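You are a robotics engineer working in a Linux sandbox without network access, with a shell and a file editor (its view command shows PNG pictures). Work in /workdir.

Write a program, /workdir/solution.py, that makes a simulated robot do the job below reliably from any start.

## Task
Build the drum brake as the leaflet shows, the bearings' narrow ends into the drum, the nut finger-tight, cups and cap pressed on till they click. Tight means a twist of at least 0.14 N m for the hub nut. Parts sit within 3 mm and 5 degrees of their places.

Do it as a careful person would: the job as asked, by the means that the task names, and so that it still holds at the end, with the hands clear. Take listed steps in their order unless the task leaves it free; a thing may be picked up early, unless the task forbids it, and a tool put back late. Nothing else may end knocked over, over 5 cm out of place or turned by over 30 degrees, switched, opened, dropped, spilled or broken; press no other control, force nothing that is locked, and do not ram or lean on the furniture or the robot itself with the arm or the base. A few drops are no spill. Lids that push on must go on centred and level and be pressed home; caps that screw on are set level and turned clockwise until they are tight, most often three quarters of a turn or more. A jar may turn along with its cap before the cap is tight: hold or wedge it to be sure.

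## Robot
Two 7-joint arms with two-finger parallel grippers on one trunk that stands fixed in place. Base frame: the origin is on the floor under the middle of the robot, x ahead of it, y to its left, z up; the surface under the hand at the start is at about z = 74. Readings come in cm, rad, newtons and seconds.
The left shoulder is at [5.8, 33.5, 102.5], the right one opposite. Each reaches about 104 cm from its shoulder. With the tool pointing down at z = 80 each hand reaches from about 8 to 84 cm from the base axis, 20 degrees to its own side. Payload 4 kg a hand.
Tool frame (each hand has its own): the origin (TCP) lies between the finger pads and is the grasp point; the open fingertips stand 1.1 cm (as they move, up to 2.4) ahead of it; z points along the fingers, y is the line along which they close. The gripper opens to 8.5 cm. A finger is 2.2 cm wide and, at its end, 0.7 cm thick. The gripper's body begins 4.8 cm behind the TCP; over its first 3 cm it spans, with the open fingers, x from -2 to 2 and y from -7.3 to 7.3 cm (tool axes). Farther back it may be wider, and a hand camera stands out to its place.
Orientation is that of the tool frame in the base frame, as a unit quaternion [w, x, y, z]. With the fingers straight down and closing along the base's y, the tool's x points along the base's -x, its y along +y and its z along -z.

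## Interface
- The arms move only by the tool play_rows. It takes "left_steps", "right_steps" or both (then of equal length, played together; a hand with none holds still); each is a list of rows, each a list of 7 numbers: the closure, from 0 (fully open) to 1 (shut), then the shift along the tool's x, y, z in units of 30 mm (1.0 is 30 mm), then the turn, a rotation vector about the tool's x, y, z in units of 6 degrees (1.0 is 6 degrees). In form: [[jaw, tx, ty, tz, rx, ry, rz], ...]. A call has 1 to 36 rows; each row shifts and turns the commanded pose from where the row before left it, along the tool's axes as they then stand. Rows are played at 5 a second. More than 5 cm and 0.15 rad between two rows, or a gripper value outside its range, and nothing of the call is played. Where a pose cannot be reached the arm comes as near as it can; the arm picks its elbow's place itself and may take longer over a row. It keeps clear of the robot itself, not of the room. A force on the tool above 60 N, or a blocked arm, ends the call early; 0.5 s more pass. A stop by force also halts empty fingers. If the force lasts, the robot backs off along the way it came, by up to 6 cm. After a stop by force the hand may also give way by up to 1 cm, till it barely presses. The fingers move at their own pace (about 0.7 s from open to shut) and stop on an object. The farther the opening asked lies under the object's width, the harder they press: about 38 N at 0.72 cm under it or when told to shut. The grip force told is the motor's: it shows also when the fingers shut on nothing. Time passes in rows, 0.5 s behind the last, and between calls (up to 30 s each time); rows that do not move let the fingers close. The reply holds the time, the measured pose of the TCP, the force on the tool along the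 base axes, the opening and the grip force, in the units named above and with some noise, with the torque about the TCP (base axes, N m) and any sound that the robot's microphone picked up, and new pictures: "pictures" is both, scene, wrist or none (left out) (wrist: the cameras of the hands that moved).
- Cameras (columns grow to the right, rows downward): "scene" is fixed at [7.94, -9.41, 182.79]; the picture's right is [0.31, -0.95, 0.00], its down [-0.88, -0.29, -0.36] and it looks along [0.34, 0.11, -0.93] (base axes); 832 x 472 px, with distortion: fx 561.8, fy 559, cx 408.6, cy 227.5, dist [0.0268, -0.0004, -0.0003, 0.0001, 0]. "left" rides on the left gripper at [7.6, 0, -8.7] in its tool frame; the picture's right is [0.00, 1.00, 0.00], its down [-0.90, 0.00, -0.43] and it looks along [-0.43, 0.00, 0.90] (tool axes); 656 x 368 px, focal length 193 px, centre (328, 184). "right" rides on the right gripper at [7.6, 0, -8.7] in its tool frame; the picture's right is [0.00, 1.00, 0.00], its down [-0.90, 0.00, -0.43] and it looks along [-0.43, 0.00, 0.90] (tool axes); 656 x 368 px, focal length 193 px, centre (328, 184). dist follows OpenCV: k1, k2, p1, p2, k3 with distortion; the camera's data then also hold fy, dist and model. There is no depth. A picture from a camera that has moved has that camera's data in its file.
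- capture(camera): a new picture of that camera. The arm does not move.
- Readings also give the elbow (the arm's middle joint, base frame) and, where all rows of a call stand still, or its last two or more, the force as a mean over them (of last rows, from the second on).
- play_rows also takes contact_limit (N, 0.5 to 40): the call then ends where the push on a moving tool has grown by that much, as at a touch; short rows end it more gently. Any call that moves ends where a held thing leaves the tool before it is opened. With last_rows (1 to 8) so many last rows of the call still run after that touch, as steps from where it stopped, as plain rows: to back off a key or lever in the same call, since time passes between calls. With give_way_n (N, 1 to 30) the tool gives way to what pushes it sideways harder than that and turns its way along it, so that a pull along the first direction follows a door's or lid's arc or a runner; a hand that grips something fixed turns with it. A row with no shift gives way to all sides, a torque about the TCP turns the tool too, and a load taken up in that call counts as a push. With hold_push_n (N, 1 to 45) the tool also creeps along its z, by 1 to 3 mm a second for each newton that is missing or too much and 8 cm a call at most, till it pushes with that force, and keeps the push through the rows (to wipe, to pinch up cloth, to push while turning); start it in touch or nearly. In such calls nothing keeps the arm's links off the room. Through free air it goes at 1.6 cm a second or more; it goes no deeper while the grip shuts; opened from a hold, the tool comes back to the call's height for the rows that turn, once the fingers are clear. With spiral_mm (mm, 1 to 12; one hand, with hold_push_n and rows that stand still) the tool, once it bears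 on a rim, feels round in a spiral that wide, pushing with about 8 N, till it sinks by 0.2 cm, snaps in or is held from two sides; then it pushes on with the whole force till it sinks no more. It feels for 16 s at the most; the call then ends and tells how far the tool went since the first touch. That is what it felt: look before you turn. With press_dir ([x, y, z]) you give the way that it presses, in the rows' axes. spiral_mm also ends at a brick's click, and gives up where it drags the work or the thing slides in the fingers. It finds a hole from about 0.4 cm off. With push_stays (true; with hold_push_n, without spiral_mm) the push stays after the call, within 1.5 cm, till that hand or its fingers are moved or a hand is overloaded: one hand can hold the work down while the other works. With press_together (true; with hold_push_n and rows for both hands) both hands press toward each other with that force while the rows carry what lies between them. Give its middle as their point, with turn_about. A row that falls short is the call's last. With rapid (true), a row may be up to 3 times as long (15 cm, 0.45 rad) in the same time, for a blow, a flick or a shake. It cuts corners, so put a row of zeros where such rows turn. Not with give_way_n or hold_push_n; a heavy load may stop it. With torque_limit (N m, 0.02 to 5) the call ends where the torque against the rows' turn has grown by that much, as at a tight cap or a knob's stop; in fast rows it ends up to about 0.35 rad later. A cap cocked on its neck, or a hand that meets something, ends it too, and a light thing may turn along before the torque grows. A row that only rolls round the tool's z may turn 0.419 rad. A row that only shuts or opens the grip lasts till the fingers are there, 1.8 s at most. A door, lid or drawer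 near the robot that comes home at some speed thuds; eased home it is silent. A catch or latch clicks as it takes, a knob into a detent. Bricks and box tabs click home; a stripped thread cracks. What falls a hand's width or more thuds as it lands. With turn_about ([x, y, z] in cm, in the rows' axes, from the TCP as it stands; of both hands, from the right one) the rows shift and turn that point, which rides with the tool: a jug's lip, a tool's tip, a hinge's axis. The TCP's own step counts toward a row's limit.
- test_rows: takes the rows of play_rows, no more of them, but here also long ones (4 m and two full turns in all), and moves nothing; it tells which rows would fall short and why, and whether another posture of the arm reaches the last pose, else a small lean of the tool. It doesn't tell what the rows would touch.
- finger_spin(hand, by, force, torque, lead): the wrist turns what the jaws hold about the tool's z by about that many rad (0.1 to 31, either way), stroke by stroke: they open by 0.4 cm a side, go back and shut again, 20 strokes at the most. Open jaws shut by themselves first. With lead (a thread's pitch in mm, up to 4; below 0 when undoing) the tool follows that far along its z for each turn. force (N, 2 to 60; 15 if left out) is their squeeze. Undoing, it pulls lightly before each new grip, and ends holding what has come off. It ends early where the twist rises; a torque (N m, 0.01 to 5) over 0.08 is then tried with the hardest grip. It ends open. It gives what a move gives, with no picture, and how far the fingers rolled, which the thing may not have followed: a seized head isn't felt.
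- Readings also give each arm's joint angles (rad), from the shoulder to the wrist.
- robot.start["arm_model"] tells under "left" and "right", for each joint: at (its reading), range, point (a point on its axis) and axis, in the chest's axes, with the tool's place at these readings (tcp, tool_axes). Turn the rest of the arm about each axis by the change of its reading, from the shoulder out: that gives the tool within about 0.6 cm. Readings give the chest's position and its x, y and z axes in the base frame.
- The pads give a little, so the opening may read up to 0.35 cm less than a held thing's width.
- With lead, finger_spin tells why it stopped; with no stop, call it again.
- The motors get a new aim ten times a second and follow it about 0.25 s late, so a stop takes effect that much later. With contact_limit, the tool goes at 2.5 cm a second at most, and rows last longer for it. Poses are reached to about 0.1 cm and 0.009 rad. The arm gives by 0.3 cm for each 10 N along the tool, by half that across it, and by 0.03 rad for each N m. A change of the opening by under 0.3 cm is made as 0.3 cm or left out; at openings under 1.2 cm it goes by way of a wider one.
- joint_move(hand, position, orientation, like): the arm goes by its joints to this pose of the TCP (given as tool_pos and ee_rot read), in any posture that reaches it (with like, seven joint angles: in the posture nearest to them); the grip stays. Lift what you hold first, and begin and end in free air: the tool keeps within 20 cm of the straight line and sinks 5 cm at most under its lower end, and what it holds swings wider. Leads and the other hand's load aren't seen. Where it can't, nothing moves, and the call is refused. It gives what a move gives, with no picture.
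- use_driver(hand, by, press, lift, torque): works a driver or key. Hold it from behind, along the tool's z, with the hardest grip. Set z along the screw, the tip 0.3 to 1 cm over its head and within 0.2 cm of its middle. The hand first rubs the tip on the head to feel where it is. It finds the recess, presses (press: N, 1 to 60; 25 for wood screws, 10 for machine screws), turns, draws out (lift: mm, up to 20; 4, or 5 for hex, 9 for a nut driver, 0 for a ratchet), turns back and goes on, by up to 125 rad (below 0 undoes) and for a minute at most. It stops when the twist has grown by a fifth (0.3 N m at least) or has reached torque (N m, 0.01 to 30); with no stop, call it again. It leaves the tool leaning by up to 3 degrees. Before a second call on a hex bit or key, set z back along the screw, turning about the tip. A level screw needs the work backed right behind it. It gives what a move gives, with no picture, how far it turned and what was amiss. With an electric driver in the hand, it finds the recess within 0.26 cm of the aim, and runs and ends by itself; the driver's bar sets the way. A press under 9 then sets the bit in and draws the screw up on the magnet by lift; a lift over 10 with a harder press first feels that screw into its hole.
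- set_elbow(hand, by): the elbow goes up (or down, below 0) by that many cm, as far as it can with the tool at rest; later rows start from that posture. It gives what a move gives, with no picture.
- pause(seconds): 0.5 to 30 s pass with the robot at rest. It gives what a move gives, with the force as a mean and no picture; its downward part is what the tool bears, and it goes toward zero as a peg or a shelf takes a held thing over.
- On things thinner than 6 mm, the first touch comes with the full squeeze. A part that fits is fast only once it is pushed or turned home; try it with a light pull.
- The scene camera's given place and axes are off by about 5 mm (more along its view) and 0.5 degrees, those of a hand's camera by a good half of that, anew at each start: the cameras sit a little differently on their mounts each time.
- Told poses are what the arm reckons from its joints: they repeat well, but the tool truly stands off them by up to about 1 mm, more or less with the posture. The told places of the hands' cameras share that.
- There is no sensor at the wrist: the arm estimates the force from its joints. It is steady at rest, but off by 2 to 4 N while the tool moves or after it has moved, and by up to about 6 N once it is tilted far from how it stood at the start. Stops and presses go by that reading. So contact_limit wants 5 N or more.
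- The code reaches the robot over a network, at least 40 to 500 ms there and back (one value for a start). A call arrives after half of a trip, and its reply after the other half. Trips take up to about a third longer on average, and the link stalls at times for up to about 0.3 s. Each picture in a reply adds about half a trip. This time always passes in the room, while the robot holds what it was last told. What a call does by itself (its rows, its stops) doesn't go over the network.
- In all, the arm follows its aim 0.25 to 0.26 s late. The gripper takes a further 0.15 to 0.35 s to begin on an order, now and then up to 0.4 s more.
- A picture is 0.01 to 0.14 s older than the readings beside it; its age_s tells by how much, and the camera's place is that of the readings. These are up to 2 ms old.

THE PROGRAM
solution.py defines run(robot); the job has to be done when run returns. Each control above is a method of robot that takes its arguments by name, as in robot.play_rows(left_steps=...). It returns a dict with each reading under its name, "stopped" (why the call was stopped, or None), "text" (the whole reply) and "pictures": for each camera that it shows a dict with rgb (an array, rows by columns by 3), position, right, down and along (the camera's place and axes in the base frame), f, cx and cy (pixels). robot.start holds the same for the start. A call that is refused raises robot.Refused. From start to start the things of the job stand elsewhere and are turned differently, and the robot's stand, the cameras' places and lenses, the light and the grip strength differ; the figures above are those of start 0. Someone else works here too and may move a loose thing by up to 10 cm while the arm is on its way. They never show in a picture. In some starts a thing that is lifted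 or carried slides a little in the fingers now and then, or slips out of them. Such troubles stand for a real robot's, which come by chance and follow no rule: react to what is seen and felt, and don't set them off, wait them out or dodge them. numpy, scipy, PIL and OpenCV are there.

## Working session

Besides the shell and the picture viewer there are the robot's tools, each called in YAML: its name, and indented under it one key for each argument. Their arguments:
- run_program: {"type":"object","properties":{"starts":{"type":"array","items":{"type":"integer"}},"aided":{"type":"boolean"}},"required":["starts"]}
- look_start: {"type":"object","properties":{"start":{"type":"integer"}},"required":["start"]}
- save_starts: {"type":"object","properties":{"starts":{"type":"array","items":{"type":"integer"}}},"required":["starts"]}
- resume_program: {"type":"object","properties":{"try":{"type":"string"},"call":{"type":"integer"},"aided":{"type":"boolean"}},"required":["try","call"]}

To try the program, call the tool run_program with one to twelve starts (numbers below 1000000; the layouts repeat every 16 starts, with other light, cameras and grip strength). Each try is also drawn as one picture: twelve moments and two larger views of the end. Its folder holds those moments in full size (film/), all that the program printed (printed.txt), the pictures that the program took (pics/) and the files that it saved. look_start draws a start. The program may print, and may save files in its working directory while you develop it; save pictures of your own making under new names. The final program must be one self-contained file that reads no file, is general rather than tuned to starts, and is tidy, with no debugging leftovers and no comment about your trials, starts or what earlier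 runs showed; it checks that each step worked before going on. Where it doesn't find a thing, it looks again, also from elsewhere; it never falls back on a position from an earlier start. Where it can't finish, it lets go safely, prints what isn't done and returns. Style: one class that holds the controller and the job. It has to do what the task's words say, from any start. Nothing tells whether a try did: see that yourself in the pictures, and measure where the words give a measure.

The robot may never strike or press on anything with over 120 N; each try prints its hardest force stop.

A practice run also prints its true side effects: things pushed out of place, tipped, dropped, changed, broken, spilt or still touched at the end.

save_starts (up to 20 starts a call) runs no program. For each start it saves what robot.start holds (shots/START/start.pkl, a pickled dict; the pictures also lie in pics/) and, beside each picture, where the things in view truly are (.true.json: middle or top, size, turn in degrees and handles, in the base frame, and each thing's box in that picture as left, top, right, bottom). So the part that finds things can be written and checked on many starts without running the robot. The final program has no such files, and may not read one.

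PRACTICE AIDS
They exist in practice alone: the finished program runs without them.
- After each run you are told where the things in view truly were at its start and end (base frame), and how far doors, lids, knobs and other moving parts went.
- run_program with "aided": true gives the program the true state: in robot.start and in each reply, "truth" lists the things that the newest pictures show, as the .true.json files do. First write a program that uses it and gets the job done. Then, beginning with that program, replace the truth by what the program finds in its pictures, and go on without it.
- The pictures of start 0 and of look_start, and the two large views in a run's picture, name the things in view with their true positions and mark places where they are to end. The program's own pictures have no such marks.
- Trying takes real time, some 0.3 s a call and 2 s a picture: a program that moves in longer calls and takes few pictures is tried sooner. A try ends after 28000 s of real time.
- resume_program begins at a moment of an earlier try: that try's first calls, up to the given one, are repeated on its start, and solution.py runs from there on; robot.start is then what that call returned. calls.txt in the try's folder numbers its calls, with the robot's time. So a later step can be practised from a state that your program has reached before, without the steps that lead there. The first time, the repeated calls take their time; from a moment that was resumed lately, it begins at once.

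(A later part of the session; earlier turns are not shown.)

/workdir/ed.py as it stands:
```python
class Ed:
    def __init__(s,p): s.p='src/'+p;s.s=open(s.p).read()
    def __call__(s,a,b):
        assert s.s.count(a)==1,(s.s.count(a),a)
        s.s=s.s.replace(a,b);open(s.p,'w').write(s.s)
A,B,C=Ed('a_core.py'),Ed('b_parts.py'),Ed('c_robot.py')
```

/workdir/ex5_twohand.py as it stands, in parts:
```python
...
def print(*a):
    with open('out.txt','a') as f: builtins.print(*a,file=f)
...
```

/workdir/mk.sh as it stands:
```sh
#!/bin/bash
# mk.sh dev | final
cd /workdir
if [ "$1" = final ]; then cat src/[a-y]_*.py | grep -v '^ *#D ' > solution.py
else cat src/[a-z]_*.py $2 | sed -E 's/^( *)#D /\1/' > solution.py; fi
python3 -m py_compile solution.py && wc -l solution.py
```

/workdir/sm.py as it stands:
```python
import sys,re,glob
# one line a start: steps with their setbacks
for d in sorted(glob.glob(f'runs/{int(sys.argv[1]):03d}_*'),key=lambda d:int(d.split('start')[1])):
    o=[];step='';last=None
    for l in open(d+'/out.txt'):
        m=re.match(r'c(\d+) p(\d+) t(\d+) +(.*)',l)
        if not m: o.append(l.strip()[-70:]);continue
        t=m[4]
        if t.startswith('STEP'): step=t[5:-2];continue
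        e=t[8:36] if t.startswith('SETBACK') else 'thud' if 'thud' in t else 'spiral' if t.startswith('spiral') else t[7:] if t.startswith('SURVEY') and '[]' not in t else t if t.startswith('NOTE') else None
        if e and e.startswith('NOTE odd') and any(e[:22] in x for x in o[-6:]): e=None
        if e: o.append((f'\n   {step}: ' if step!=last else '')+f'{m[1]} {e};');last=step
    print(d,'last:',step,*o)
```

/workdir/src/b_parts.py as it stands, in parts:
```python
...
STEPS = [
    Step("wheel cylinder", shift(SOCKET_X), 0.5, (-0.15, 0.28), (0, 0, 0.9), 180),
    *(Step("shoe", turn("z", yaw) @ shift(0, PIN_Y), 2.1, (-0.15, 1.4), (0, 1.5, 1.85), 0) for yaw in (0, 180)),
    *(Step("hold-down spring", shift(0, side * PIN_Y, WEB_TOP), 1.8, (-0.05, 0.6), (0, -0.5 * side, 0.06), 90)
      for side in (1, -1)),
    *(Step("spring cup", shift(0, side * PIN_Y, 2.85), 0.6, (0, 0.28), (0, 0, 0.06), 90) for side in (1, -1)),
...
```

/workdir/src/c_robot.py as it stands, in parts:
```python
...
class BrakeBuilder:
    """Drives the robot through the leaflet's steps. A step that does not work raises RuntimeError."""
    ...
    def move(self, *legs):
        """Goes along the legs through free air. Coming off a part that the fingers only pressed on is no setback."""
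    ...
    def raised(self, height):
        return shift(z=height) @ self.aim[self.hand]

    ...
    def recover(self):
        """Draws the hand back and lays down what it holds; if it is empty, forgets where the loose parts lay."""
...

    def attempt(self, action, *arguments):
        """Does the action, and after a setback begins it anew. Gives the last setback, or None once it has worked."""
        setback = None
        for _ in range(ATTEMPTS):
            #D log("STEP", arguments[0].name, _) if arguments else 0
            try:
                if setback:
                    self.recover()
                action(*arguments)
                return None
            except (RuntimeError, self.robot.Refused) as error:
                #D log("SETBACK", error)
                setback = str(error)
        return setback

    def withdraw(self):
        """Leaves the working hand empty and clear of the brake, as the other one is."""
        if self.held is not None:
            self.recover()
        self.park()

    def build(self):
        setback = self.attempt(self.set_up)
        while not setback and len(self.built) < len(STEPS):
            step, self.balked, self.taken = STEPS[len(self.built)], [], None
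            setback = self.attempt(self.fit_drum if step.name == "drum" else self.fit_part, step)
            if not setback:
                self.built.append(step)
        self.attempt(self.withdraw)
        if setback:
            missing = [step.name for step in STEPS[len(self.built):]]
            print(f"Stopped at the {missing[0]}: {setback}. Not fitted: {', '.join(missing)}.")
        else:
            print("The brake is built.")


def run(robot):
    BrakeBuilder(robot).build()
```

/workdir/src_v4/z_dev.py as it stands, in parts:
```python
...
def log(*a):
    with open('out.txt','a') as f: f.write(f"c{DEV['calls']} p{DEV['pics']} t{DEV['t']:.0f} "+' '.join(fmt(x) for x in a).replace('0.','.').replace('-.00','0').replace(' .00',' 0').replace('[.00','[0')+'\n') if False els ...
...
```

run_program:
  starts: [77,88,89,90,91,92,93,94,95,96,97,98]
  aided: true

```text
start 77: the program ran to its end; ended at 995 s after 450 calls; force stops 0; side effects: none; picture: runs/041_start77/film.png
truly, at the start (base frame, cm): wheel cylinder middle [40.3, -8.2, 75.8], turned -75.0 degrees; lined shoe middle [52.4, 18.1, 75.5], turned 74.0 degrees; hold-down spring middle [39.5, 13.9, 74.5], turned -129.0 degrees; lined shoe middle [51.6, 31.3, 75.5], turned 80.0 degrees; hold-down spring middle [41.5, 0.0, 74.5], turned -98.0 degrees; adjuster strut middle [34.9, 20.5, 74.8], turned -92.0 degrees; return spring middle [39.9, 31.7, 74.6], turned -98.0 degrees; large bearing middle [33.2, -21.8, 74.7], turned -95.0 degrees; hub drum middle [56.6, -21.8, 77.3], turned -100.0 degrees; small bearing middle [40.8, -28.2, 74.6], turned -115.0 degrees; thrust washer middle [48.0, -41.1, 75.3], turned -87.0 degrees; spring cup middle [38.9, 4.3, 74.4],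 turned -59.0 degrees; spring cup middle [31.2, -4.1, 74.4], turned -83.0 degrees; hub nut middle [34.0, -35.2, 74.6], turned -82.0 degrees; grease cap middle [56.9, -38.0, 75.9], turned -92.0 degrees; washer rest middle [48.0, -41.1, 74.6], turned -87.0 degrees
truly, at the end (base frame, cm): large bearing middle [54.0, 3.0, 80.9], turned -55.0 degrees; hub drum middle [54.0, 3.0, 82.6], turned -90.0 degrees; small bearing middle [54.0, 3.0, 85.2], turned 145.0 degrees; hub nut middle [54.0, 3.0, 86.9], turned 30.0 degrees; grease cap middle [54.0, 3.0, 87.1], turned -2.0 degrees; washer rest middle [48.0, -41.1, 74.6], turned -87.0 degrees
The brake is built.

start 88: the program ran to its end; ended at 1349 s after 529 calls; force stops 0; side effects: none; picture: runs/041_start88/film.png
truly, at the start (base frame, cm): wheel cylinder middle [31.6, -10.9, 75.8], turned -70.0 degrees; lined shoe middle [56.4, 18.9, 75.5], turned 69.0 degrees; hold-down spring middle [41.6, 19.0, 74.5], turned -82.0 degrees; lined shoe middle [57.2, 34.9, 75.5], turned 106.0 degrees; hold-down spring middle [30.5, 11.0, 74.5], turned -66.0 degrees; adjuster strut middle [33.1, 26.9, 74.8], turned -81.0 degrees; return spring middle [44.3, 34.5, 74.6], turned -88.0 degrees; large bearing middle [38.2, -11.9, 74.7], turned -70.0 degrees; hub drum middle [56.9, -19.9, 77.3], turned -114.0 degrees; small bearing middle [36.4, -23.2, 74.6], turned -91.0 degrees; thrust washer middle [42.1, -40.1, 75.3], turned -107.0 degrees; spring cup middle [30.4, 4.1, 74.4], turned -119.0 degrees; spring cup middle [34.7, -0.2, 74.4], turned -91.0 degrees; hub nut middle [40.5, -33.8, 74.6], turned -128.0 degrees; grease cap middle [57.1, -40.5, 75.9], turned -99.0 degrees; washer rest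 middle [42.1, -40.1, 74.6], turned -107.0 degrees
truly, at the end (base frame, cm): hub drum middle [54.0, 3.1, 82.6], turned -90.0 degrees; small bearing middle [54.0, 3.0, 85.2], turned 169.0 degrees; thrust washer middle [54.0, 3.0, 86.0], turned 0.0 degrees; hub nut middle [54.0, 3.0, 86.9], turned -30.0 degrees; grease cap middle [54.0, 3.1, 87.1], turned 1.0 degrees; washer rest middle [42.1, -40.1, 74.6], turned -107.0 degrees
The brake is built.

start 89: the program ran to its end; ended at 1011 s after 440 calls; force stops 0; side effects: none; picture: runs/041_start89/film.png
truly, at the start (base frame, cm): wheel cylinder middle [40.1, -13.0, 75.8], turned -82.0 degrees; lined shoe middle [51.1, 18.5, 75.5], turned 75.0 degrees; hold-down spring middle [37.4, 11.5, 74.5], turned -79.0 degrees; lined shoe middle [55.5, 33.1, 75.5], turned 111.0 degrees; hold-down spring middle [38.9, 7.6, 74.5], turned -114.0 degrees; adjuster strut middle [43.6, 36.7, 74.8], turned -92.0 degrees; return spring middle [33.1, 21.8, 74.6], turned -71.0 degrees; large bearing middle [36.0, -20.1, 74.7], turned -82.0 degrees; hub drum middle [57.8, -23.2, 77.3], turned -87.0 degrees; small bearing middle [35.7, -29.3, 74.6], turned -87.0 degrees; thrust washer middle [55.4, -38.1, 75.3], turned -79.0 degrees; spring cup middle [29.8, 3.3, 74.4], turned -88.0 degrees; spring cup middle [40.4, 1.1, 74.4], turned -57.0 degrees; hub nut middle [40.0, -40.6, 74.6], turned -103.0 degrees; grease cap middle [67.5, -38.5, 75.9], turned -90.0 degrees
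truly, at the end (base frame, cm): large bearing middle [54.0, 3.0, 80.9], turned -45.0 degrees; hub drum middle [54.0, 3.1, 82.6], turned -90.0 degrees; small bearing middle [54.0, 3.0, 85.2], turned 173.0 degrees; hub nut middle [54.0, 3.0, 86.9], turned -30.0 degrees; grease cap middle [54.0, 3.1, 87.1], turned -1.0 degrees; washer rest middle [55.4, -38.1, 74.6], turned -79.0 degrees
The brake is built.

start 90: the program ran to its end; ended at 949 s after 450 calls; force stops 0; side effects: none; picture: runs/041_start90/film.png
truly, at the start (base frame, cm): wheel cylinder middle [38.5, -9.2, 75.8], turned -88.0 degrees; lined shoe middle [57.1, 18.2, 75.5], turned 83.0 degrees; hold-down spring middle [30.3, 10.6, 74.5], turned -125.0 degrees; lined shoe middle [52.0, 31.7, 75.5], turned 76.0 degrees; hold-down spring middle [36.2, 2.8, 74.5], turned -96.0 degrees; adjuster strut middle [35.5, 34.1, 74.8], turned -87.0 degrees; return spring middle [39.8, 16.0, 74.6], turned -115.0 degrees; large bearing middle [36.8, -20.6, 74.7], turned -90.0 degrees; hub drum middle [52.5, -18.7, 77.3], turned -86.0 degrees; small bearing middle [38.2, -28.3, 74.6], turned -107.0 degrees; thrust washer middle [40.1, -35.0, 75.3], turned -52.0 degrees; spring cup middle [41.1, 1.7, 74.4], turned -62.0 degrees; spring cup middle [35.5, -15.6, 74.4], turned -104.0 degrees; hub nut middle [37.2, -40.7, 74.6], turned -105.0 degrees; grease cap middle [59.8, -41.9, 75.9], turned -123.0 degrees; washer rest middle [40.1, -35.0, 74.6], turned -52.0 degrees
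truly, at the end (base frame, cm): large bearing middle [54.0, 3.0, 80.9], turned -44.0 degrees; hub drum middle [54.0, 3.1, 82.6], turned -90.0 degrees; small bearing middle [54.0, 3.0, 85.2], turned 153.0 degrees; thrust washer middle [54.0, 3.0, 86.0], turned 91.0 degrees; grease cap middle [54.0, 3.1, 87.1], turned -23.0 degrees; washer rest middle [40.1, -35.0, 74.6], turned -52.0 degrees
The brake is built.

start 91: the program ran to its end; ended at 977 s after 459 calls; force stops 0; side effects: none; picture: runs/041_start91/film.png
truly, at the start (base frame, cm): wheel cylinder middle [40.9, -6.1, 75.8], turned -89.0 degrees; lined shoe middle [60.8, 16.4, 75.5], turned 79.0 degrees; hold-down spring middle [40.5, 1.1, 74.5], turned -93.0 degrees; lined shoe middle [61.6, 34.0, 75.5], turned 74.0 degrees; hold-down spring middle [36.9, 8.7, 74.5], turned -75.0 degrees; adjuster strut middle [44.9, 18.6, 74.8], turned -83.0 degrees; return spring middle [33.8, 28.1, 74.6], turned -125.0 degrees; large bearing middle [33.9, -13.4, 74.7], turned -68.0 degrees; hub drum middle [52.0, -22.7, 77.3], turned -98.0 degrees; small bearing middle [37.0, -26.8, 74.6], turned -80.0 degrees; thrust washer middle [54.9, -38.1, 75.3], turned -86.0 degrees; spring cup middle [42.0, 5.8, 74.4], turned -54.0 degrees; spring cup middle [36.7, -4.1, 74.4], turned -76.0 degrees; hub nut middle [45.1, -41.0, 74.6], turned -127.0 degrees; grease cap middle [66.9, -38.7, 75.9], turned -74.0 degrees
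truly, at the end (base frame, cm): large bearing middle [54.0, 3.0, 80.9], turned -39.0 degrees; hub drum middle [54.0, 3.1, 82.6], turned -90.0 degrees; small bearing middle [54.0, 3.1, 85.2], turned 180.0 degrees; grease cap middle [54.0, 3.1, 87.1], turned 16.0 degrees; washer rest middle [54.9, -38.1, 74.6], turned -86.0 degrees
The brake is built.

start 92: the program ran to its end; ended at 1031 s after 461 calls; force stops 0; side effects: none; picture: runs/041_start92/film.png
truly, at the start (base frame, cm): wheel cylinder middle [31.3, -14.0, 75.8], turned -90.0 degrees; lined shoe middle [59.4, 20.2, 75.5], turned 90.0 degrees; hold-down spring middle [46.5, 19.0, 74.5], turned -77.0 degrees; lined shoe middle [50.7, 34.0, 75.5], turned 72.0 degrees; hold-down spring middle [40.6, 13.1, 74.5], turned -118.0 degrees; adjuster strut middle [32.2, 25.4, 74.8], turned -76.0 degrees; return spring middle [38.1, 24.1, 74.6], turned -84.0 degrees; large bearing middle [31.8, -21.8, 74.7], turned -89.0 degrees; hub drum middle [51.7, -20.4, 77.3], turned -100.0 degrees; small bearing middle [32.6, -29.2, 74.6], turned -113.0 degrees; thrust washer middle [46.3, -37.3, 75.3], turned -89.0 degrees; spring cup middle [31.6, 0.9, 74.4], turned -115.0 degrees; spring cup middle [30.1, 6.3, 74.4], turned -74.0 degrees; hub nut middle [39.5, -35.8, 74.6], turned -75.0 degrees; grease cap middle [64.4, -38.4, 75.9], turned -109.0 degrees; washer rest middle [46.3, -37.3, 74.6], turned -89.0 degrees
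truly, at the end (base frame, cm): large bearing middle [54.0, 3.0, 80.9], turned -45.0 degrees; hub drum middle [54.0, 3.0, 82.6], turned -90.0 degrees; small bearing middle [54.0, 3.0, 85.2], turned 146.0 degrees; hub nut middle [54.0, 3.0, 86.9], turned 31.0 degrees; grease cap middle [54.0, 3.0, 87.1], turned -19.0 degrees; washer rest middle [46.3, -37.3, 74.6], turned -89.0 degrees
The brake is built.

start 93: the program ran to its end; ended at 1126 s after 434 calls; force stops 0; side effects: none; picture: runs/041_start93/film.png
truly, at the start (base frame, cm): wheel cylinder middle [40.3, -8.2, 75.8], turned -75.0 degrees; lined shoe middle [52.4, 18.1, 75.5], turned 74.0 degrees; hold-down spring middle [39.5, 14.0, 74.5], turned -129.0 degrees; lined shoe middle [51.6, 31.4, 75.5], turned 80.0 degrees; hold-down spring middle [41.5, 0.0, 74.5], turned -98.0 degrees; adjuster strut middle [34.9, 20.6, 74.8], turned -91.0 degrees; return spring middle [39.9, 31.7, 74.6], turned -98.0 degrees; large bearing middle [33.2, -21.7, 74.7], turned -94.0 degrees; hub drum middle [56.6, -21.8, 77.3], turned -100.0 degrees; small bearing middle [40.8, -28.2, 74.6], turned -115.0 degrees; thrust washer middle [48.0, -41.1, 75.3], turned -87.0 degrees; spring cup middle [38.9, 4.3, 74.4], turned -59.0 degrees; spring cup middle [31.2, -4.1, 74.4], turned -83.0 degrees; hub nut middle [34.0, -35.2, 74.6], turned -82.0 degrees; grease cap middle [56.9, -37.9, 75.9], turned -92.0 degrees; washer rest middle [48.0, -41.1, 74.6], turned -87.0 degrees
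truly, at the end (base frame, cm): large bearing middle [54.0, 3.0, 80.9], turned -54.0 degrees; hub drum middle [54.0, 3.0, 82.6], turned -90.0 degrees; small bearing middle [54.0, 3.0, 85.2], turned 145.0 degrees; hub nut middle [54.0, 3.0, 86.9], turned 30.0 degrees; grease cap middle [54.0, 3.0, 87.1], turned -2.0 degrees; washer rest middle [48.0, -41.1, 74.6], turned -87.0 degrees
The brake is built.

start 94: the program ran to its end; ended at 1086 s after 487 calls; force stops 0; side effects: none; picture: runs/041_start94/film.png
truly, at the start (base frame, cm): wheel cylinder middle [34.7, -11.5, 75.8], turned -75.0 degrees; lined shoe middle [57.2, 16.8, 75.5], turned 98.0 degrees; hold-down spring middle [39.5, 12.1, 74.5], turned -60.0 degrees; lined shoe middle [65.1, 27.9, 75.5], turned 86.0 degrees; hold-down spring middle [46.5, 17.5, 74.5], turned -130.0 degrees; adjuster strut middle [34.9, 30.3, 74.8], turned -107.0 degrees; return spring middle [40.9, 33.3, 74.6], turned -93.0 degrees; large bearing middle [32.9, -22.4, 74.7], turned -79.0 degrees; hub drum middle [50.9, -17.8, 77.3], turned -101.0 degrees; small bearing middle [34.1, -29.4, 74.6], turned -79.0 degrees; thrust washer middle [41.8, -32.9, 75.3], turned -91.0 degrees; spring cup middle [30.4, 10.0, 74.4], turned -114.0 degrees; spring cup middle [34.2, -2.5, 74.4], turned -96.0 degrees; hub nut middle [38.8, -37.9, 74.6], turned -69.0 degrees; grease cap middle [51.0, -42.5, 75.9], turned -78.0 degrees; washer rest middle [41.8, -32.9, 74.6], turned -91.0 degrees
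truly, at the end (base frame, cm): large bearing middle [54.0, 3.0, 80.9], turned -39.0 degrees; hub drum middle [54.0, 2.9, 82.6], turned -90.0 degrees; small bearing middle [54.0, 3.0, 85.2], turned -175.0 degrees; thrust washer middle [54.0, 3.0, 86.0], turned 86.0 degrees; hub nut middle [54.0, 3.0, 86.9], turned 29.0 degrees; grease cap middle [54.0, 2.9, 87.1], turned 22.0 degrees; washer rest middle [41.8, -32.9, 74.6], turned -90.0 degrees
The brake is built.

start 95: the program ran to its end; ended at 984 s after 437 calls; force stops 0; side effects: none; picture: runs/041_start95/film.png
truly, at the start (base frame, cm): wheel cylinder middle [32.6, -13.4, 75.8], turned -63.0 degrees; lined shoe middle [58.6, 18.1, 75.5], turned 86.0 degrees; hold-down spring middle [44.7, 14.4, 74.5], turned -113.0 degrees; lined shoe middle [58.7, 31.2, 75.5], turned 93.0 degrees; hold-down spring middle [30.4, 2.3, 74.5], turned -65.0 degrees; adjuster strut middle [45.4, 26.5, 74.8], turned -109.0 degrees; return spring middle [33.9, 27.5, 74.6], turned -65.0 degrees; large bearing middle [37.0, -22.1, 74.7], turned -76.0 degrees; hub drum middle [54.2, -19.3, 77.3], turned -103.0 degrees; small bearing middle [31.3, -29.3, 74.6], turned -91.0 degrees; thrust washer middle [46.1, -36.1, 75.3], turned -80.0 degrees; spring cup middle [39.8, 10.1, 74.4], turned -66.0 degrees; spring cup middle [42.1, -2.4, 74.4], turned -60.0 degrees; hub nut middle [38.1, -36.1, 74.6], turned -96.0 degrees; grease cap middle [52.6, -41.7, 75.9], turned -84.0 degrees
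truly, at the end (base frame, cm): large bearing middle [54.0, 3.0, 80.9], turned -36.0 degrees; hub drum middle [54.0, 3.0, 82.6], turned -90.0 degrees; small bearing middle [54.0, 3.0, 85.2], turned 168.0 degrees; thrust washer middle [54.0, 3.0, 86.0], turned 0.0 degrees; hub nut middle [54.0, 3.0, 86.9], turned -33.0 degrees; grease cap middle [54.0, 3.0, 87.1], turned 16.0 degrees; washer rest middle [46.1, -36.1, 74.6], turned -80.0 degrees
The brake is built.

start 96: the program ran to its end; ended at 1217 s after 475 calls; force stops 0; side effects: none; picture: runs/041_start96/film.png
truly, at the start (base frame, cm): wheel cylinder middle [39.5, -9.4, 75.8], turned -76.0 degrees; lined shoe middle [53.9, 18.7, 75.5], turned 86.0 degrees; hold-down spring middle [39.8, 8.1, 74.5], turned -81.0 degrees; lined shoe middle [51.7, 31.4, 75.5], turned 73.0 degrees; hold-down spring middle [34.3, 6.8, 74.5], turned -65.0 degrees; adjuster strut middle [32.0, 27.8, 74.8], turned -109.0 degrees; return spring middle [39.4, 19.0, 74.6], turned -86.0 degrees; large bearing middle [33.4, -22.0, 74.7], turned -86.0 degrees; hub drum middle [55.9, -21.2, 77.3], turned -87.0 degrees; small bearing middle [40.6, -24.5, 74.6], turned -88.0 degrees; thrust washer middle [41.4, -37.9, 75.3], turned -117.0 degrees; spring cup middle [43.0, -2.0, 74.4], turned -60.0 degrees; spring cup middle [39.9, -15.5, 74.4], turned -88.0 degrees; hub nut middle [34.9, -32.0, 74.6], turned -75.0 degrees; grease cap middle [52.3, -41.1, 75.9], turned -101.0 degrees; washer rest middle [41.4, -37.9, 74.6], turned -117.0 degrees
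truly, at the end (base frame, cm): large bearing middle [54.0, 3.0, 80.9], turned -46.0 degrees; hub drum middle [54.1, 3.0, 82.6], turned -90.0 degrees; small bearing middle [54.0, 3.0, 85.2], turned 172.0 degrees; thrust washer middle [54.0, 3.0, 86.0], turned 0.0 degrees; hub nut middle [54.0, 3.0, 86.9], turned 30.0 degrees; grease cap middle [54.1, 3.0, 87.1], turned -1.0 degrees; washer rest middle [41.4, -37.9, 74.6], turned -117.0 degrees
The brake is built.

start 97: the program ran to its end; ended at 930 s after 431 calls; force stops 0; side effects: none; picture: runs/041_start97/film.png
truly, at the start (base frame, cm): wheel cylinder middle [30.6, -11.4, 75.8], turned -92.0 degrees; lined shoe middle [50.7, 18.7, 75.5], turned 121.0 degrees; hold-down spring middle [40.1, 17.2, 74.5], turned -85.0 degrees; lined shoe middle [67.6, 31.9, 75.5], turned 78.0 degrees; hold-down spring middle [42.6, 7.7, 74.5], turned -122.0 degrees; adjuster strut middle [33.5, 20.4, 74.8], turned -83.0 degrees; return spring middle [47.3, 35.6, 74.6], turned -90.0 degrees; large bearing middle [33.8, -21.2, 74.7], turned -98.0 degrees; hub drum middle [49.9, -17.3, 77.3], turned -98.0 degrees; small bearing middle [35.1, -29.4, 74.6], turned -86.0 degrees; thrust washer middle [50.2, -36.0, 75.3], turned -89.0 degrees; spring cup middle [39.0, 7.0, 74.4], turned -86.0 degrees; spring cup middle [37.3, 0.9, 74.4], turned -123.0 degrees; hub nut middle [45.0, -35.0, 74.6], turned -125.0 degrees; grease cap middle [60.7, -40.5, 75.9], turned -61.0 degrees; leaflet middle [74.9, -8.5, 87.3], turned -95.0 degrees
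truly, at the end (base frame, cm): large bearing middle [54.0, 3.0, 80.9], turned -59.0 degrees; hub drum middle [54.1, 2.9, 82.6], turned -90.0 degrees; small bearing middle [54.0, 3.0, 85.2], turned 173.0 degrees; hub nut middle [54.0, 3.0, 86.9], turned -30.0 degrees; grease cap middle [54.1, 2.9, 87.1], turned 39.0 degrees; washer rest middle [50.2, -36.0, 74.6], turned -89.0 degrees
The brake is built.

start 98: the program ran to its end; ended at 1003 s after 437 calls; force stops 0; side effects: none; picture: runs/041_start98/film.png
truly, at the start (base frame, cm): wheel cylinder middle [30.8, -12.2, 75.8], turned -83.0 degrees; lined shoe middle [60.2, 15.6, 75.5], turned 85.0 degrees; hold-down spring middle [44.0, 11.3, 74.5], turned -55.0 degrees; lined shoe middle [52.8, 28.4, 75.5], turned 59.0 degrees; hold-down spring middle [34.1, 9.3, 74.5], turned -123.0 degrees; adjuster strut middle [31.3, 26.4, 74.8], turned -99.0 degrees; return spring middle [39.3, 29.7, 74.6], turned -78.0 degrees; large bearing middle [38.4, -21.5, 74.7], turned -60.0 degrees; hub drum middle [54.3, -17.0, 77.3], turned -96.0 degrees; small bearing middle [31.4, -19.2, 74.6], turned -95.0 degrees; thrust washer middle [39.8, -41.5, 75.3], turned -65.0 degrees; spring cup middle [41.1, 2.9, 74.4], turned -120.0 degrees; spring cup middle [40.5, 8.8, 74.4], turned -83.0 degrees; hub nut middle [38.9, -31.7, 74.6], turned -112.0 degrees; grease cap middle [64.6, -41.0, 75.9], turned -112.0 degrees
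truly, at the end (base frame, cm): large bearing middle [54.0, 3.0, 80.9], turned -15.0 degrees; hub drum middle [54.0, 3.0, 82.6], turned -90.0 degrees; small bearing middle [54.0, 3.0, 85.2], turned 156.0 degrees; thrust washer middle [54.0, 3.0, 86.0], turned -2.0 degrees; hub nut middle [54.0, 3.0, 86.9], turned -30.0 degrees; grease cap middle [54.0, 3.0, 87.1], turned -12.0 degrees; washer rest middle [39.8, -41.5, 74.6], turned -65.0 degrees
The brake is built.
```

```bash
cd /workdir; rm -rf src_v5; cp -r src src_v5; python3 sm.py 41 | cut -c1-330; grep -h felt runs/041_*/out.txt | awk '{printf "%s ",$5}'; echo; grep -h "torque asked" runs/041_start9[78]/out.txt | cut -c1-300; grep -h -A3 "torque asked" runs/041_start97/out.txt | cut -c1-200 | tail -3; cat runs/041_start97/printed.txt
```

```text
runs/041_start77 last: cap 
   shoe: 69 it is no longer where it was;
runs/041_start88 last: cap 
   hold-down spring: 109 it is no longer where it was; 
   large bearing: 273 it has slid in the fingers; 290 it slipped out of the finger; 308 NOTE lies [90.70 11.50]; 
   drum: 358 it slipped out of the finger; 376 NOTE lies [229.00]; 379 NOTE lies [337.60];
runs/041_start89 last: cap 
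   large bearing: 273 NOTE unpressed 0.06 49.40 False;
runs/041_start90 last: cap 
   washer: 359 it has slid in the fingers;
runs/041_start91 last: cap 
   spring cup: 144 NOTE makeshift left 12.55 yaw -0.00 lean 12.00; 147 NOTE makeshift left 12.54 yaw 0.00 lean 12.00; 154 it has to be laid down in th; 
   large bearing: 287 NOTE unpressed 0.44 35.90 False;
runs/041_start92 last: cap 
   wheel cylinder: 51 it is no longer where it was; 
   large bearing: 294 NOTE unpressed -0.03 49.00 False;
runs/041_start93 last: cap 
   drum: 299 NOTE drum again 0.12 -0.03 -0.04;
runs/041_start94 last: cap 
   wheel cylinder: 51 it is no longer where it was; 66 NOTE makeshift right 11.66 yaw -70.84 lean 0.00; 69 NOTE makeshift right 11.00 yaw -70.68 lean 0.00; 76 it has to be laid down in th; 
   washer: 396 it has slid in the fingers;
runs/041_start95 last: cap 
   drum: 303 NOTE drum again -0.04 0.10 -0.08;
runs/041_start96 last: cap 
   shoe: 77 it slipped out of the finger; 95 NOTE lies [260.20 257.90 -43.10 -35.70]; 114 NOTE lies [277.40 271.70 -40.00 -32.00]; 
   spring cup: 198 NOTE makeshift left 11.39 yaw 10.00 lean 12.00; 201 NOTE makeshift left 11.18 yaw 10.00 lean 12.00; 208 it has to be laid down in th;
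runs/041_start97 last: cap
runs/041_start98 last: cap
0.21 0.03 0.06 -0.03 0.11 -0.05 0.02 -0.05 -0.01 -0.03 0.01 -0.02 0.04 0.01 -0.03 -0.01 0.07 -0.01 0.03 -0.04 0.01 -0.03 -0.01 0.01 
c396 p104 t871   >> [fingers rolled: 6.946 strokes: 5 stopped: the twist at the wrist rose to the torque asked for]
c402 p104 t940   >> [fingers rolled: 6.946 strokes: 5 stopped: the twist at the wrist rose to the torque asked for]
c396 p104 t871   spun [0.00 0.04 2.89] F[0.10 0.40 -0.10] gap 3.65
c397 p105 t872   RESULT 0.79 [-0.02 0.02 0.00 -0.61 0.75 -0.22] TRUE [54.0, 3.0] foot 86.3 yaw -30.0 tilt 0
c401 p106 t877   RESULT 0.79 [-0.02 0.01 0.02 -0.55 0.72 0.09] TRUE [54.0, 3.0] foot 86.3 yaw -30.0 tilt 0
The brake is built.
```

```bash
cd /workdir && sed -n '/^def tube(/,/^def find_edges/p' src/a_core.py
```

```text
def tube(radius, low, high, bore=0.0, pose=np.eye(4), arc=180.0):
    return lathe([(bore, low), (radius, low), (radius, high), (bore, high)], pose, arc)


def prism(outline, low, high, pose=np.eye(4)):
    return Solid(False, np.array(outline, float), (low, high), pose)


def block(half_x, half_y, low, high, pose=np.eye(4)):
    return prism([(-half_x, -half_y), (half_x, -half_y), (half_x, half_y), (-half_x, half_y)], low, high, pose)


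def arc_points(radius, first, last, count):
    angles = np.radians(np.linspace(first, last, count))
    return radius * np.column_stack([np.cos(angles), np.sin(angles)])


def placed(pose, solids):
    return [solid._replace(pose=pose @ solid.pose) for solid in solids]


def bounds(solid):
    low, high = solid.outline.min(0), solid.outline.max(0)
    if not solid.round:
        return np.array([*low, solid.span[0]]), np.array([*high, solid.span[1]])
    back = min(low[0] * np.cos(np.radians(solid.span)), high[0] * np.cos(np.radians(solid.span)))
    return np.array([back, -high[0], low[1]]), np.array([high[0], high[0], high[1]])


def inside(solid, points):
    """Which of the points, given in the solid's own frame, lie in it."""
    x, y, z = np.moveaxis(points, -1, 0)
    if solid.round:
        a, b = np.hypot(x, y), z
        within = x >= a * np.cos(np.radians(solid.span)) - 1e-9
    else:
        a, b = x, y
        within = (z > solid.span[0]) & (z < solid.span[1])
    odd = np.zeros(a.shape, bool)
    for (a0, b0), (a1, b1) in zip(solid.outline, np.roll(solid.outline, 1, 0)):
        if b0 != b1:
            odd ^= ((b0 > b) != (b1 > b)) & (a < a0 + (b - b0) * (a1 - a0) / (b1 - b0))
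    return odd & within


def hidden(points, eye, solids):
    """Which of the points have one of the solids between them and the eye."""
    result = np.zeros(len(points), bool)
    for solid in solids:
        back = inverse(solid.pose)
        start = apply(back, points)
        way = apply(back, eye) - start
        length = np.linalg.norm(way, axis=1)
        way = way / length[:, None] + 1e-12
        ends = (np.array(bounds(solid))[:, None] - start) / way
        near, far = np.maximum(ends.min(0).max(1), 0.03), np.minimum(ends.max(0).min(1), length)
        rays = np.flatnonzero((far > near) & ~result)
        if len(rays):
            steps = int(np.clip((far - near)[rays].max() / 0.15, 6, 40))
            depth = near[rays, None] + (far - near)[rays, None] * np.linspace(0.002, 0.998, steps)
            result[rays] = inside(solid, start[rays, None] + depth[..., None] * way[rays, None]).any(1)
    return result


def solid_edges(solid, eye, spacing):
    """Points and tangents along a solid's sharp edges and along its outline as seen from the eye."""
    pieces = []

    def line(start, end):
        start, end = np.array(start), np.array(end)
        length = np.linalg.norm(end - start)
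        count = max(1, int(length / spacing + 0.37))
        share = (np.arange(count)[:, None] + 0.5) / count
        pieces.append(np.hstack([start + share * (end - start), np.tile((end - start) / length, (count, 1))]))

    corners, following = solid.outline, np.roll(solid.outline, -1, 0)
    heading = np.degrees(np.arctan2(*(following - corners).T))
    sharp = np.abs(wrap(heading - np.roll(heading, 1))) > 20
    if solid.round:
        eye = apply(inverse(solid.pose), eye)
        arc = np.radians(solid.span)
        for (r, z), (r1, z1), is_sharp in zip(corners, following, sharp):
            if r > 0 and is_sharp:
                count = max(12, int(2 * arc * r / spacing))
                angles = arc * (2 * (np.arange(count) + 0.5) / count - 1)
                c, s = np.cos(angles), np.sin(angles)
                pieces.append(np.column_stack([r * c, r * s, z + 0 * c, -s, c, 0 * c]))
            sides = [-arc, arc] if solid.span < 180 else []
            if z1 > z and r + r1 > 0:
                graze = (r + (r1 - r) * (eye[2] - z) / (z1 - z)) / (np.hypot(eye[0], eye[1]) + 1e-9)
                if abs(graze) < 1:
                    sides += [wrap(np.arctan2(eye[1], eye[0]) + k * np.arccos(graze), 2 * np.pi) for k in (-1, 1)]
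            for angle in sides:
                if abs(angle) <= arc:
                    c, s = 1.001 * np.cos(angle), 1.001 * np.sin(angle)
                    line((r * c, r * s, z), (r1 * c, r1 * s, z1))
    else:
        for corner, after, is_sharp in zip(corners, following, sharp):
            for z in solid.span:
                line((*corner, z), (*after, z))
            if is_sharp:
                line((*corner, solid.span[0]), (*corner, solid.span[1]))
    both = np.vstack(pieces)
    return np.hstack([apply(solid.pose, both[:, :3]), both[:, 3:] @ solid.pose[:3, :3].T])


def model_edges(solids, eye, spacing):
    return np.vstack([solid_edges(solid, eye, spacing) for solid in solids])


def surface_points(solids):
    return model_edges(solids, np.array([0, 0, 200.0]), 0.3)[:, :3]


def tip_reach(gap):
    """How far the fingertips stand ahead of the TCP at this opening."""
    return np.sqrt(5.75 ** 2 - (gap / 2 - 0.57) ** 2) - 3.3


def hold_at(tips, width):
    """The tool's pose that has its fingertips at this pose as they span the width."""
    return tips @ shift(z=-tip_reach(width))


def gripper_solids(gap, margin):
    """The fingers, their links and the palm in the tool's frame, grown by the margin."""
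    y, z, m = gap / 2, tip_reach(gap), margin
    side_on = np.array([[0, 0, 1, 0], [1, 0, 0, 0], [0, 1, 0, 0], [0, 0, 0, 1.0]])
    shapes = [
        (1.1, [(y - m, z + m), (y + 0.75 + m, z + m), (y + 1.3 + m, z - 3.8), (y - m, z - 3.8)]),
        (1.4, [(y - m, z - 3.4 + m), (y + 1.3 + m, z - 3.4 + m), (y + 3.2 + m, z - 4.6),
               (6.8 + m, -7.3), (6.8, -9.0), (y - m, z - 5.7)]),
        (1.95, [(y + 0.1 - m, z - 3.8 + m), (y + 1.4 + m, z - 3.8 + m), (y + 1.4 + m, z - 5.0),
                (2.0 + m, -8.2), (0.7 - m, -7.4)])]
    solids = [prism(outline, -half - m, half + m, turn("z", angle) @ side_on)
              for half, outline in shapes for angle in (0, 180)]
    return solids + [block(3.0, 1.5, -9.0, -6.3 + m), tube(3.8, -12.0, -7.0 + m)]


# ---------------------------------------------------------------- fitting models to pictures

def project(view, points):
    """The pixels of points that are given in the camera's frame."""
    return view.centre + view.focal * points[..., :2] / np.maximum(points[..., 2:], 0.5)


def screened(view, solids):
    return view._replace(screens=view.screens + solids)


def sample(image, pixels):
    """The image's values at an array (rows, columns, 2) of pixel places."""
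    return cv2.remap(image, pixels.astype(np.float32), None, cv2.INTER_CUBIC, borderMode=cv2.BORDER_REPLICATE)


def edge_pixels(view, pose, edges):
    """Where the edge points lie in the picture, and their unit normals there."""
    seen = inverse(view.camera) @ pose
    pixels = project(view, apply(seen, edges[:, :3]))
    along = project(view, apply(seen, edges[:, :3] + 0.01 * edges[:, 3:])) - pixels
    return pixels, along[:, ::-1] * (1, -1) / (np.linalg.norm(along, axis=1, keepdims=True) + 1e-9)


def in_sight(view, solids, pose, points):
    seen = apply(inverse(view.camera) @ pose, points)
    pixels = project(view, seen)
    ok = (seen[:, 2] > 2) & np.all((pixels > 4) & (pixels < np.array(view.image.shape[1::-1]) - 5), 1)
    ok[ok] = ~hidden(apply(pose, points[ok]), view.camera[:3, 3], placed(pose, solids) + view.screens)
    return ok


def find_edges(view, pixels, normals, reach):
```

```bash
cd /workdir && for d in runs/041_* runs/039_*; do awk '/STEP/{s=$0} s~/spring cup|cap/&&/pressed/{printf "%s ",substr($7,1,1)}' $d/out.txt; echo -n "| "; done; echo; grep -l -i "crack" runs/04*/out.txt runs/039*/out.txt; python3 - <<'E'
from ed import *
s=C.s;i=s.index('    def attempt(');j=s.index('    def withdraw')
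C(s[i:j],'''    def attempt(self, label, action, *arguments):
        """Does the action, and after a setback begins it anew; tells whether it has worked in the end."""
        for count in range(ATTEMPTS):
            #D log("STEP", label, count) if arguments else 0
            try:
                if count:
                    self.recover()
                action(*arguments)
                return True
            except (RuntimeError, ValueError, self.robot.Refused) as error:
                #D log("SETBACK", error)
                print(f"Setback with the {label}: {error}.")
        return False

''')
s=C.s;i=s.index('    def build(');j=s.index('\n\ndef run(')
C(s[i:j],'''    def build(self):
        """Fits the parts in the leaflet's order, as far as that can be done, and tells the outcome."""
        if self.attempt("set-up", self.set_up):
            for step in STEPS:
                self.balked, self.taken = [], None
                if not self.attempt(step.name, self.fit_drum if step.name == "drum" else self.fit_part, step):
                    break
                self.built.append(step)
        self.attempt("withdrawal", self.withdraw)
        missing = [step.name for step in STEPS[len(self.built):]]
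        print(f"The brake is unfinished. Not fitted: {', '.join(missing)}." if missing else "The brake is built.")
''')
E
sed -i "s/s.attempt(s.fit/s.attempt(step.name,s.fit/; s/if e: break/if not e: break/" v/go.txt
cat > v/fail.py <<'E'

ATTEMPTS=2
def insert(s,step):
    s.move((s.raised(12),2));raise RuntimeError('test')
BrakeBuilder.insert=insert
E
./mk.sh dev v/fail.py
```

```text
T T T | T T T | T T T | T T T | T T T | T T T | T T T | T T T | T T T | T T T | T T T | T T T | T T T | T T T T | T T T | T T T | T T T | T T T | T T T | T T T | T T T | T T T | T T T | T T T | 
1651 solution.py
```

run_program:
  starts: [97]
  aided: true

```text
start 97: the program ran to its end; ended at 170 s after 83 calls; force stops 0; side effects: none; picture: runs/042_start97/film.png
truly, at the start (base frame, cm): wheel cylinder middle [30.6, -11.4, 75.8], turned -92.0 degrees; lined shoe middle [50.7, 18.7, 75.5], turned 121.0 degrees; hold-down spring middle [40.1, 17.2, 74.5], turned -85.0 degrees; lined shoe middle [67.6, 31.9, 75.5], turned 78.0 degrees; hold-down spring middle [42.6, 7.7, 74.5], turned -122.0 degrees; adjuster strut middle [33.5, 20.4, 74.8], turned -83.0 degrees; return spring middle [47.3, 35.6, 74.6], turned -90.0 degrees; large bearing middle [33.8, -21.2, 74.7], turned -98.0 degrees; hub drum middle [49.9, -17.3, 77.3], turned -98.0 degrees; small bearing middle [35.1, -29.4, 74.6], turned -86.0 degrees; thrust washer middle [50.2, -36.0, 75.3], turned -89.0 degrees; spring cup middle [39.0, 7.0, 74.4], turned -86.0 degrees; spring cup middle [37.3, 0.9, 74.4], turned -123.0 degrees; hub nut middle [45.0, -35.0, 74.6], turned -125.0 degrees; grease cap middle [60.7, -40.5, 75.9], turned -61.0 degrees; leaflet middle [74.9, -8.5, 87.3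], turned -95.0 degrees
truly, at the end (base frame, cm): wheel cylinder middle [34.1, -6.1, 75.8], turned -92.0 degrees; lined shoe middle [50.7, 18.7, 75.5], turned 121.0 degrees; hold-down spring middle [40.1, 17.2, 74.5], turned -85.0 degrees; lined shoe middle [67.6, 31.9, 75.5], turned 78.0 degrees; hold-down spring middle [42.6, 7.7, 74.5], turned -122.0 degrees; adjuster strut middle [33.5, 20.4, 74.8], turned -83.0 degrees; return spring middle [47.3, 35.6, 74.6], turned -90.0 degrees; large bearing middle [33.8, -21.2, 74.7], turned -98.0 degrees; hub drum middle [49.9, -17.3, 77.3], turned -98.0 degrees; small bearing middle [35.1, -29.4, 74.6], turned -86.0 degrees; thrust washer middle [50.2, -36.0, 75.3], turned -89.0 degrees; spring cup middle [39.0, 7.0, 74.4], turned -86.0 degrees; spring cup middle [37.3, 0.9, 74.4], turned -123.0 degrees; hub nut middle [45.0, -35.0, 74.6], turned -125.0 degrees; grease cap middle [60.7, -40.5, 75.9], turned -61.0 degrees; washer rest middle [50.2, -36.0, 74.6], turned -89.0 degrees
Setback with the wheel cylinder: test.
Setback with the wheel cylinder: test.
The brake is unfinished. Not fitted: wheel cylinder, shoe, shoe, hold-down spring, hold-down spring, spring cup, spring cup, strut, return spring, large bearing, drum, small bearing, washer, nut, cap.
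```

```bash
cd /workdir && ./mk.sh final && awk 'length>120{print FILENAME": "FNR}' solution.py; grep -n "#D\|DEV\|log(\|open(\|pickle\|truth\|sys\.\|time\." solution.py; python3 -m pyflakes solution.py 2>&1 | head; python3 - <<'E'
import ast,re,collections
src=open('solution.py').read();t=ast.parse(src)
names=[n.name for n in ast.walk(t) if isinstance(n,(ast.FunctionDef,ast.ClassDef))]
for n in t.body:
    if isinstance(n,ast.Assign): names+=[x.id for tg in n.targets for x in ast.walk(tg) if isinstance(x,ast.Name)]
    if isinstance(n,(ast.Import,ast.ImportFrom)): names+=[a.asname or a.name for a in n.names]
print('unused',[n for n in names if len(re.findall(r'\b'+n+r'\b',src))<2])
for f in ast.walk(t):
    if isinstance(f,ast.FunctionDef):
        st={x.id for x in ast.walk(f) if isinstance(x,ast.Name) and isinstance(x.ctx,ast.Store)}|{a.arg for a in f.args.args};ld={x.id for x in ast.walk(f) if isinstance(x,ast.Name) and isinstance(x.ctx,ast.Load)}
        if st-ld-{'_'}: print(f.name,st-ld)
        if f.end_lineno-f.lineno>32: print('long',f.name,f.end_lineno-f.lineno)
E
grep -n "#" solution.py | grep -v -- "-----" | cut -c1-170
```

```text
1565 solution.py
434:    red, green, blue = np.log(cv2.split(view.image + 8))
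1082:        """Finds the loose parts from both sides of the plate, from other places each time."""
python3.13: No module named pyflakes
unused ['__init__']
long solid_edges 39
long choose_grasp 37
116:# An outline that is turned about z by +-span degrees (round) or drawn along z over span (not round).
118:# A picture with its edge directions (grain), the camera's pose and the solids that stand in its sight.
482:GRAZE = -0.15  # the height at which the fingertips just bear on what a thin part lies on
483:SEEN = 0.3  # the least support for a model that is really there
484:FAINT = 0.2  # the same for a part that the fingers can feel as well
486:# The plate's frame has its origin in the middle of its top face and x toward the cylinder's socket.
540:# period: the turn after which the part looks the same (0 if round). width: what the fingers span on it.
541:# fall: how it lies, if that is not the right way up.
558:# A part that lies loose: its pose in the base frame and, unless it is on the bare table, the model of what it lies on.
561:# seat: the part's place on the plate. entry: how far over its seat it first meets what guides it there.
562:# drop: the least and the greatest height over its seat at which it is let go.
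563:# tips and yaw: where the fingertips hold it, in the seat's frame.
581:# The hands' holds on two opposite studs of the drum, which is too heavy for one. The left leans out of the way.
586:BESIDE_DRUM = upright(40, 8, 98, 135)  # where the left hand turns, clear of the right one
588:# The parts that are pressed home from above: the opening of the fingers and the height of the part's top.
592:TINY = ("hold-down spring", "spring cup")  # out of reach if they fall into the brake, so they are carried round it
594:# The ways in which a dropped part may come to lie. lie: its pose in a level frame on the table.
595:# first: the fingertips' pose in that frame, and the width, with which one hand picks it up.
596:# second: the same in the part's own frame for the other hand, which takes it over; None if it is too small for two.
619:MEETING = shift(42, 0, 100)  # where one hand passes a part to the other
835:SLACK = 1.3  # how much wider than a part the fingers open for it
836:PAD_GIVE = 0.1  # how much shorter the fingers are where they bear on something
837:FAST, GENTLE = 4.5, 2.4  # the length of a row with empty and with full hands
839:NUT_TORQUE, NUT_LEAD = 0.3, 1.5  # N m and mm
841:ATTEMPTS, REPEATS = 12, 3  # for a whole step and for a single move in it
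842:SHOULDER, ELBOW = 1, 3  # their places among the joints
843:POSTURE = [-0.3, 0.4, -0.3, 1.7, -0.3, 1.2, 0.1]  # joint angles (rad) from which either arm can reach all its work
846:# The x, y and yaw from which the left hand searches the table, round by round. The right hand's are the mirror image.
852:# tool: the hand's pose as it grips. width and gap: what the fingers span and how wide they open for it.
853:# proper: whether it is more than a makeshift.
```

```bash
cd /workdir && ./mk.sh final && rm -rf src_v6 && cp -r src src_v6 && cp solution.py final_v6.py; md5sum solution.py
```

```text
1565 solution.py
e1501af9493d5c064d73cde85bfdbd37  solution.py
```

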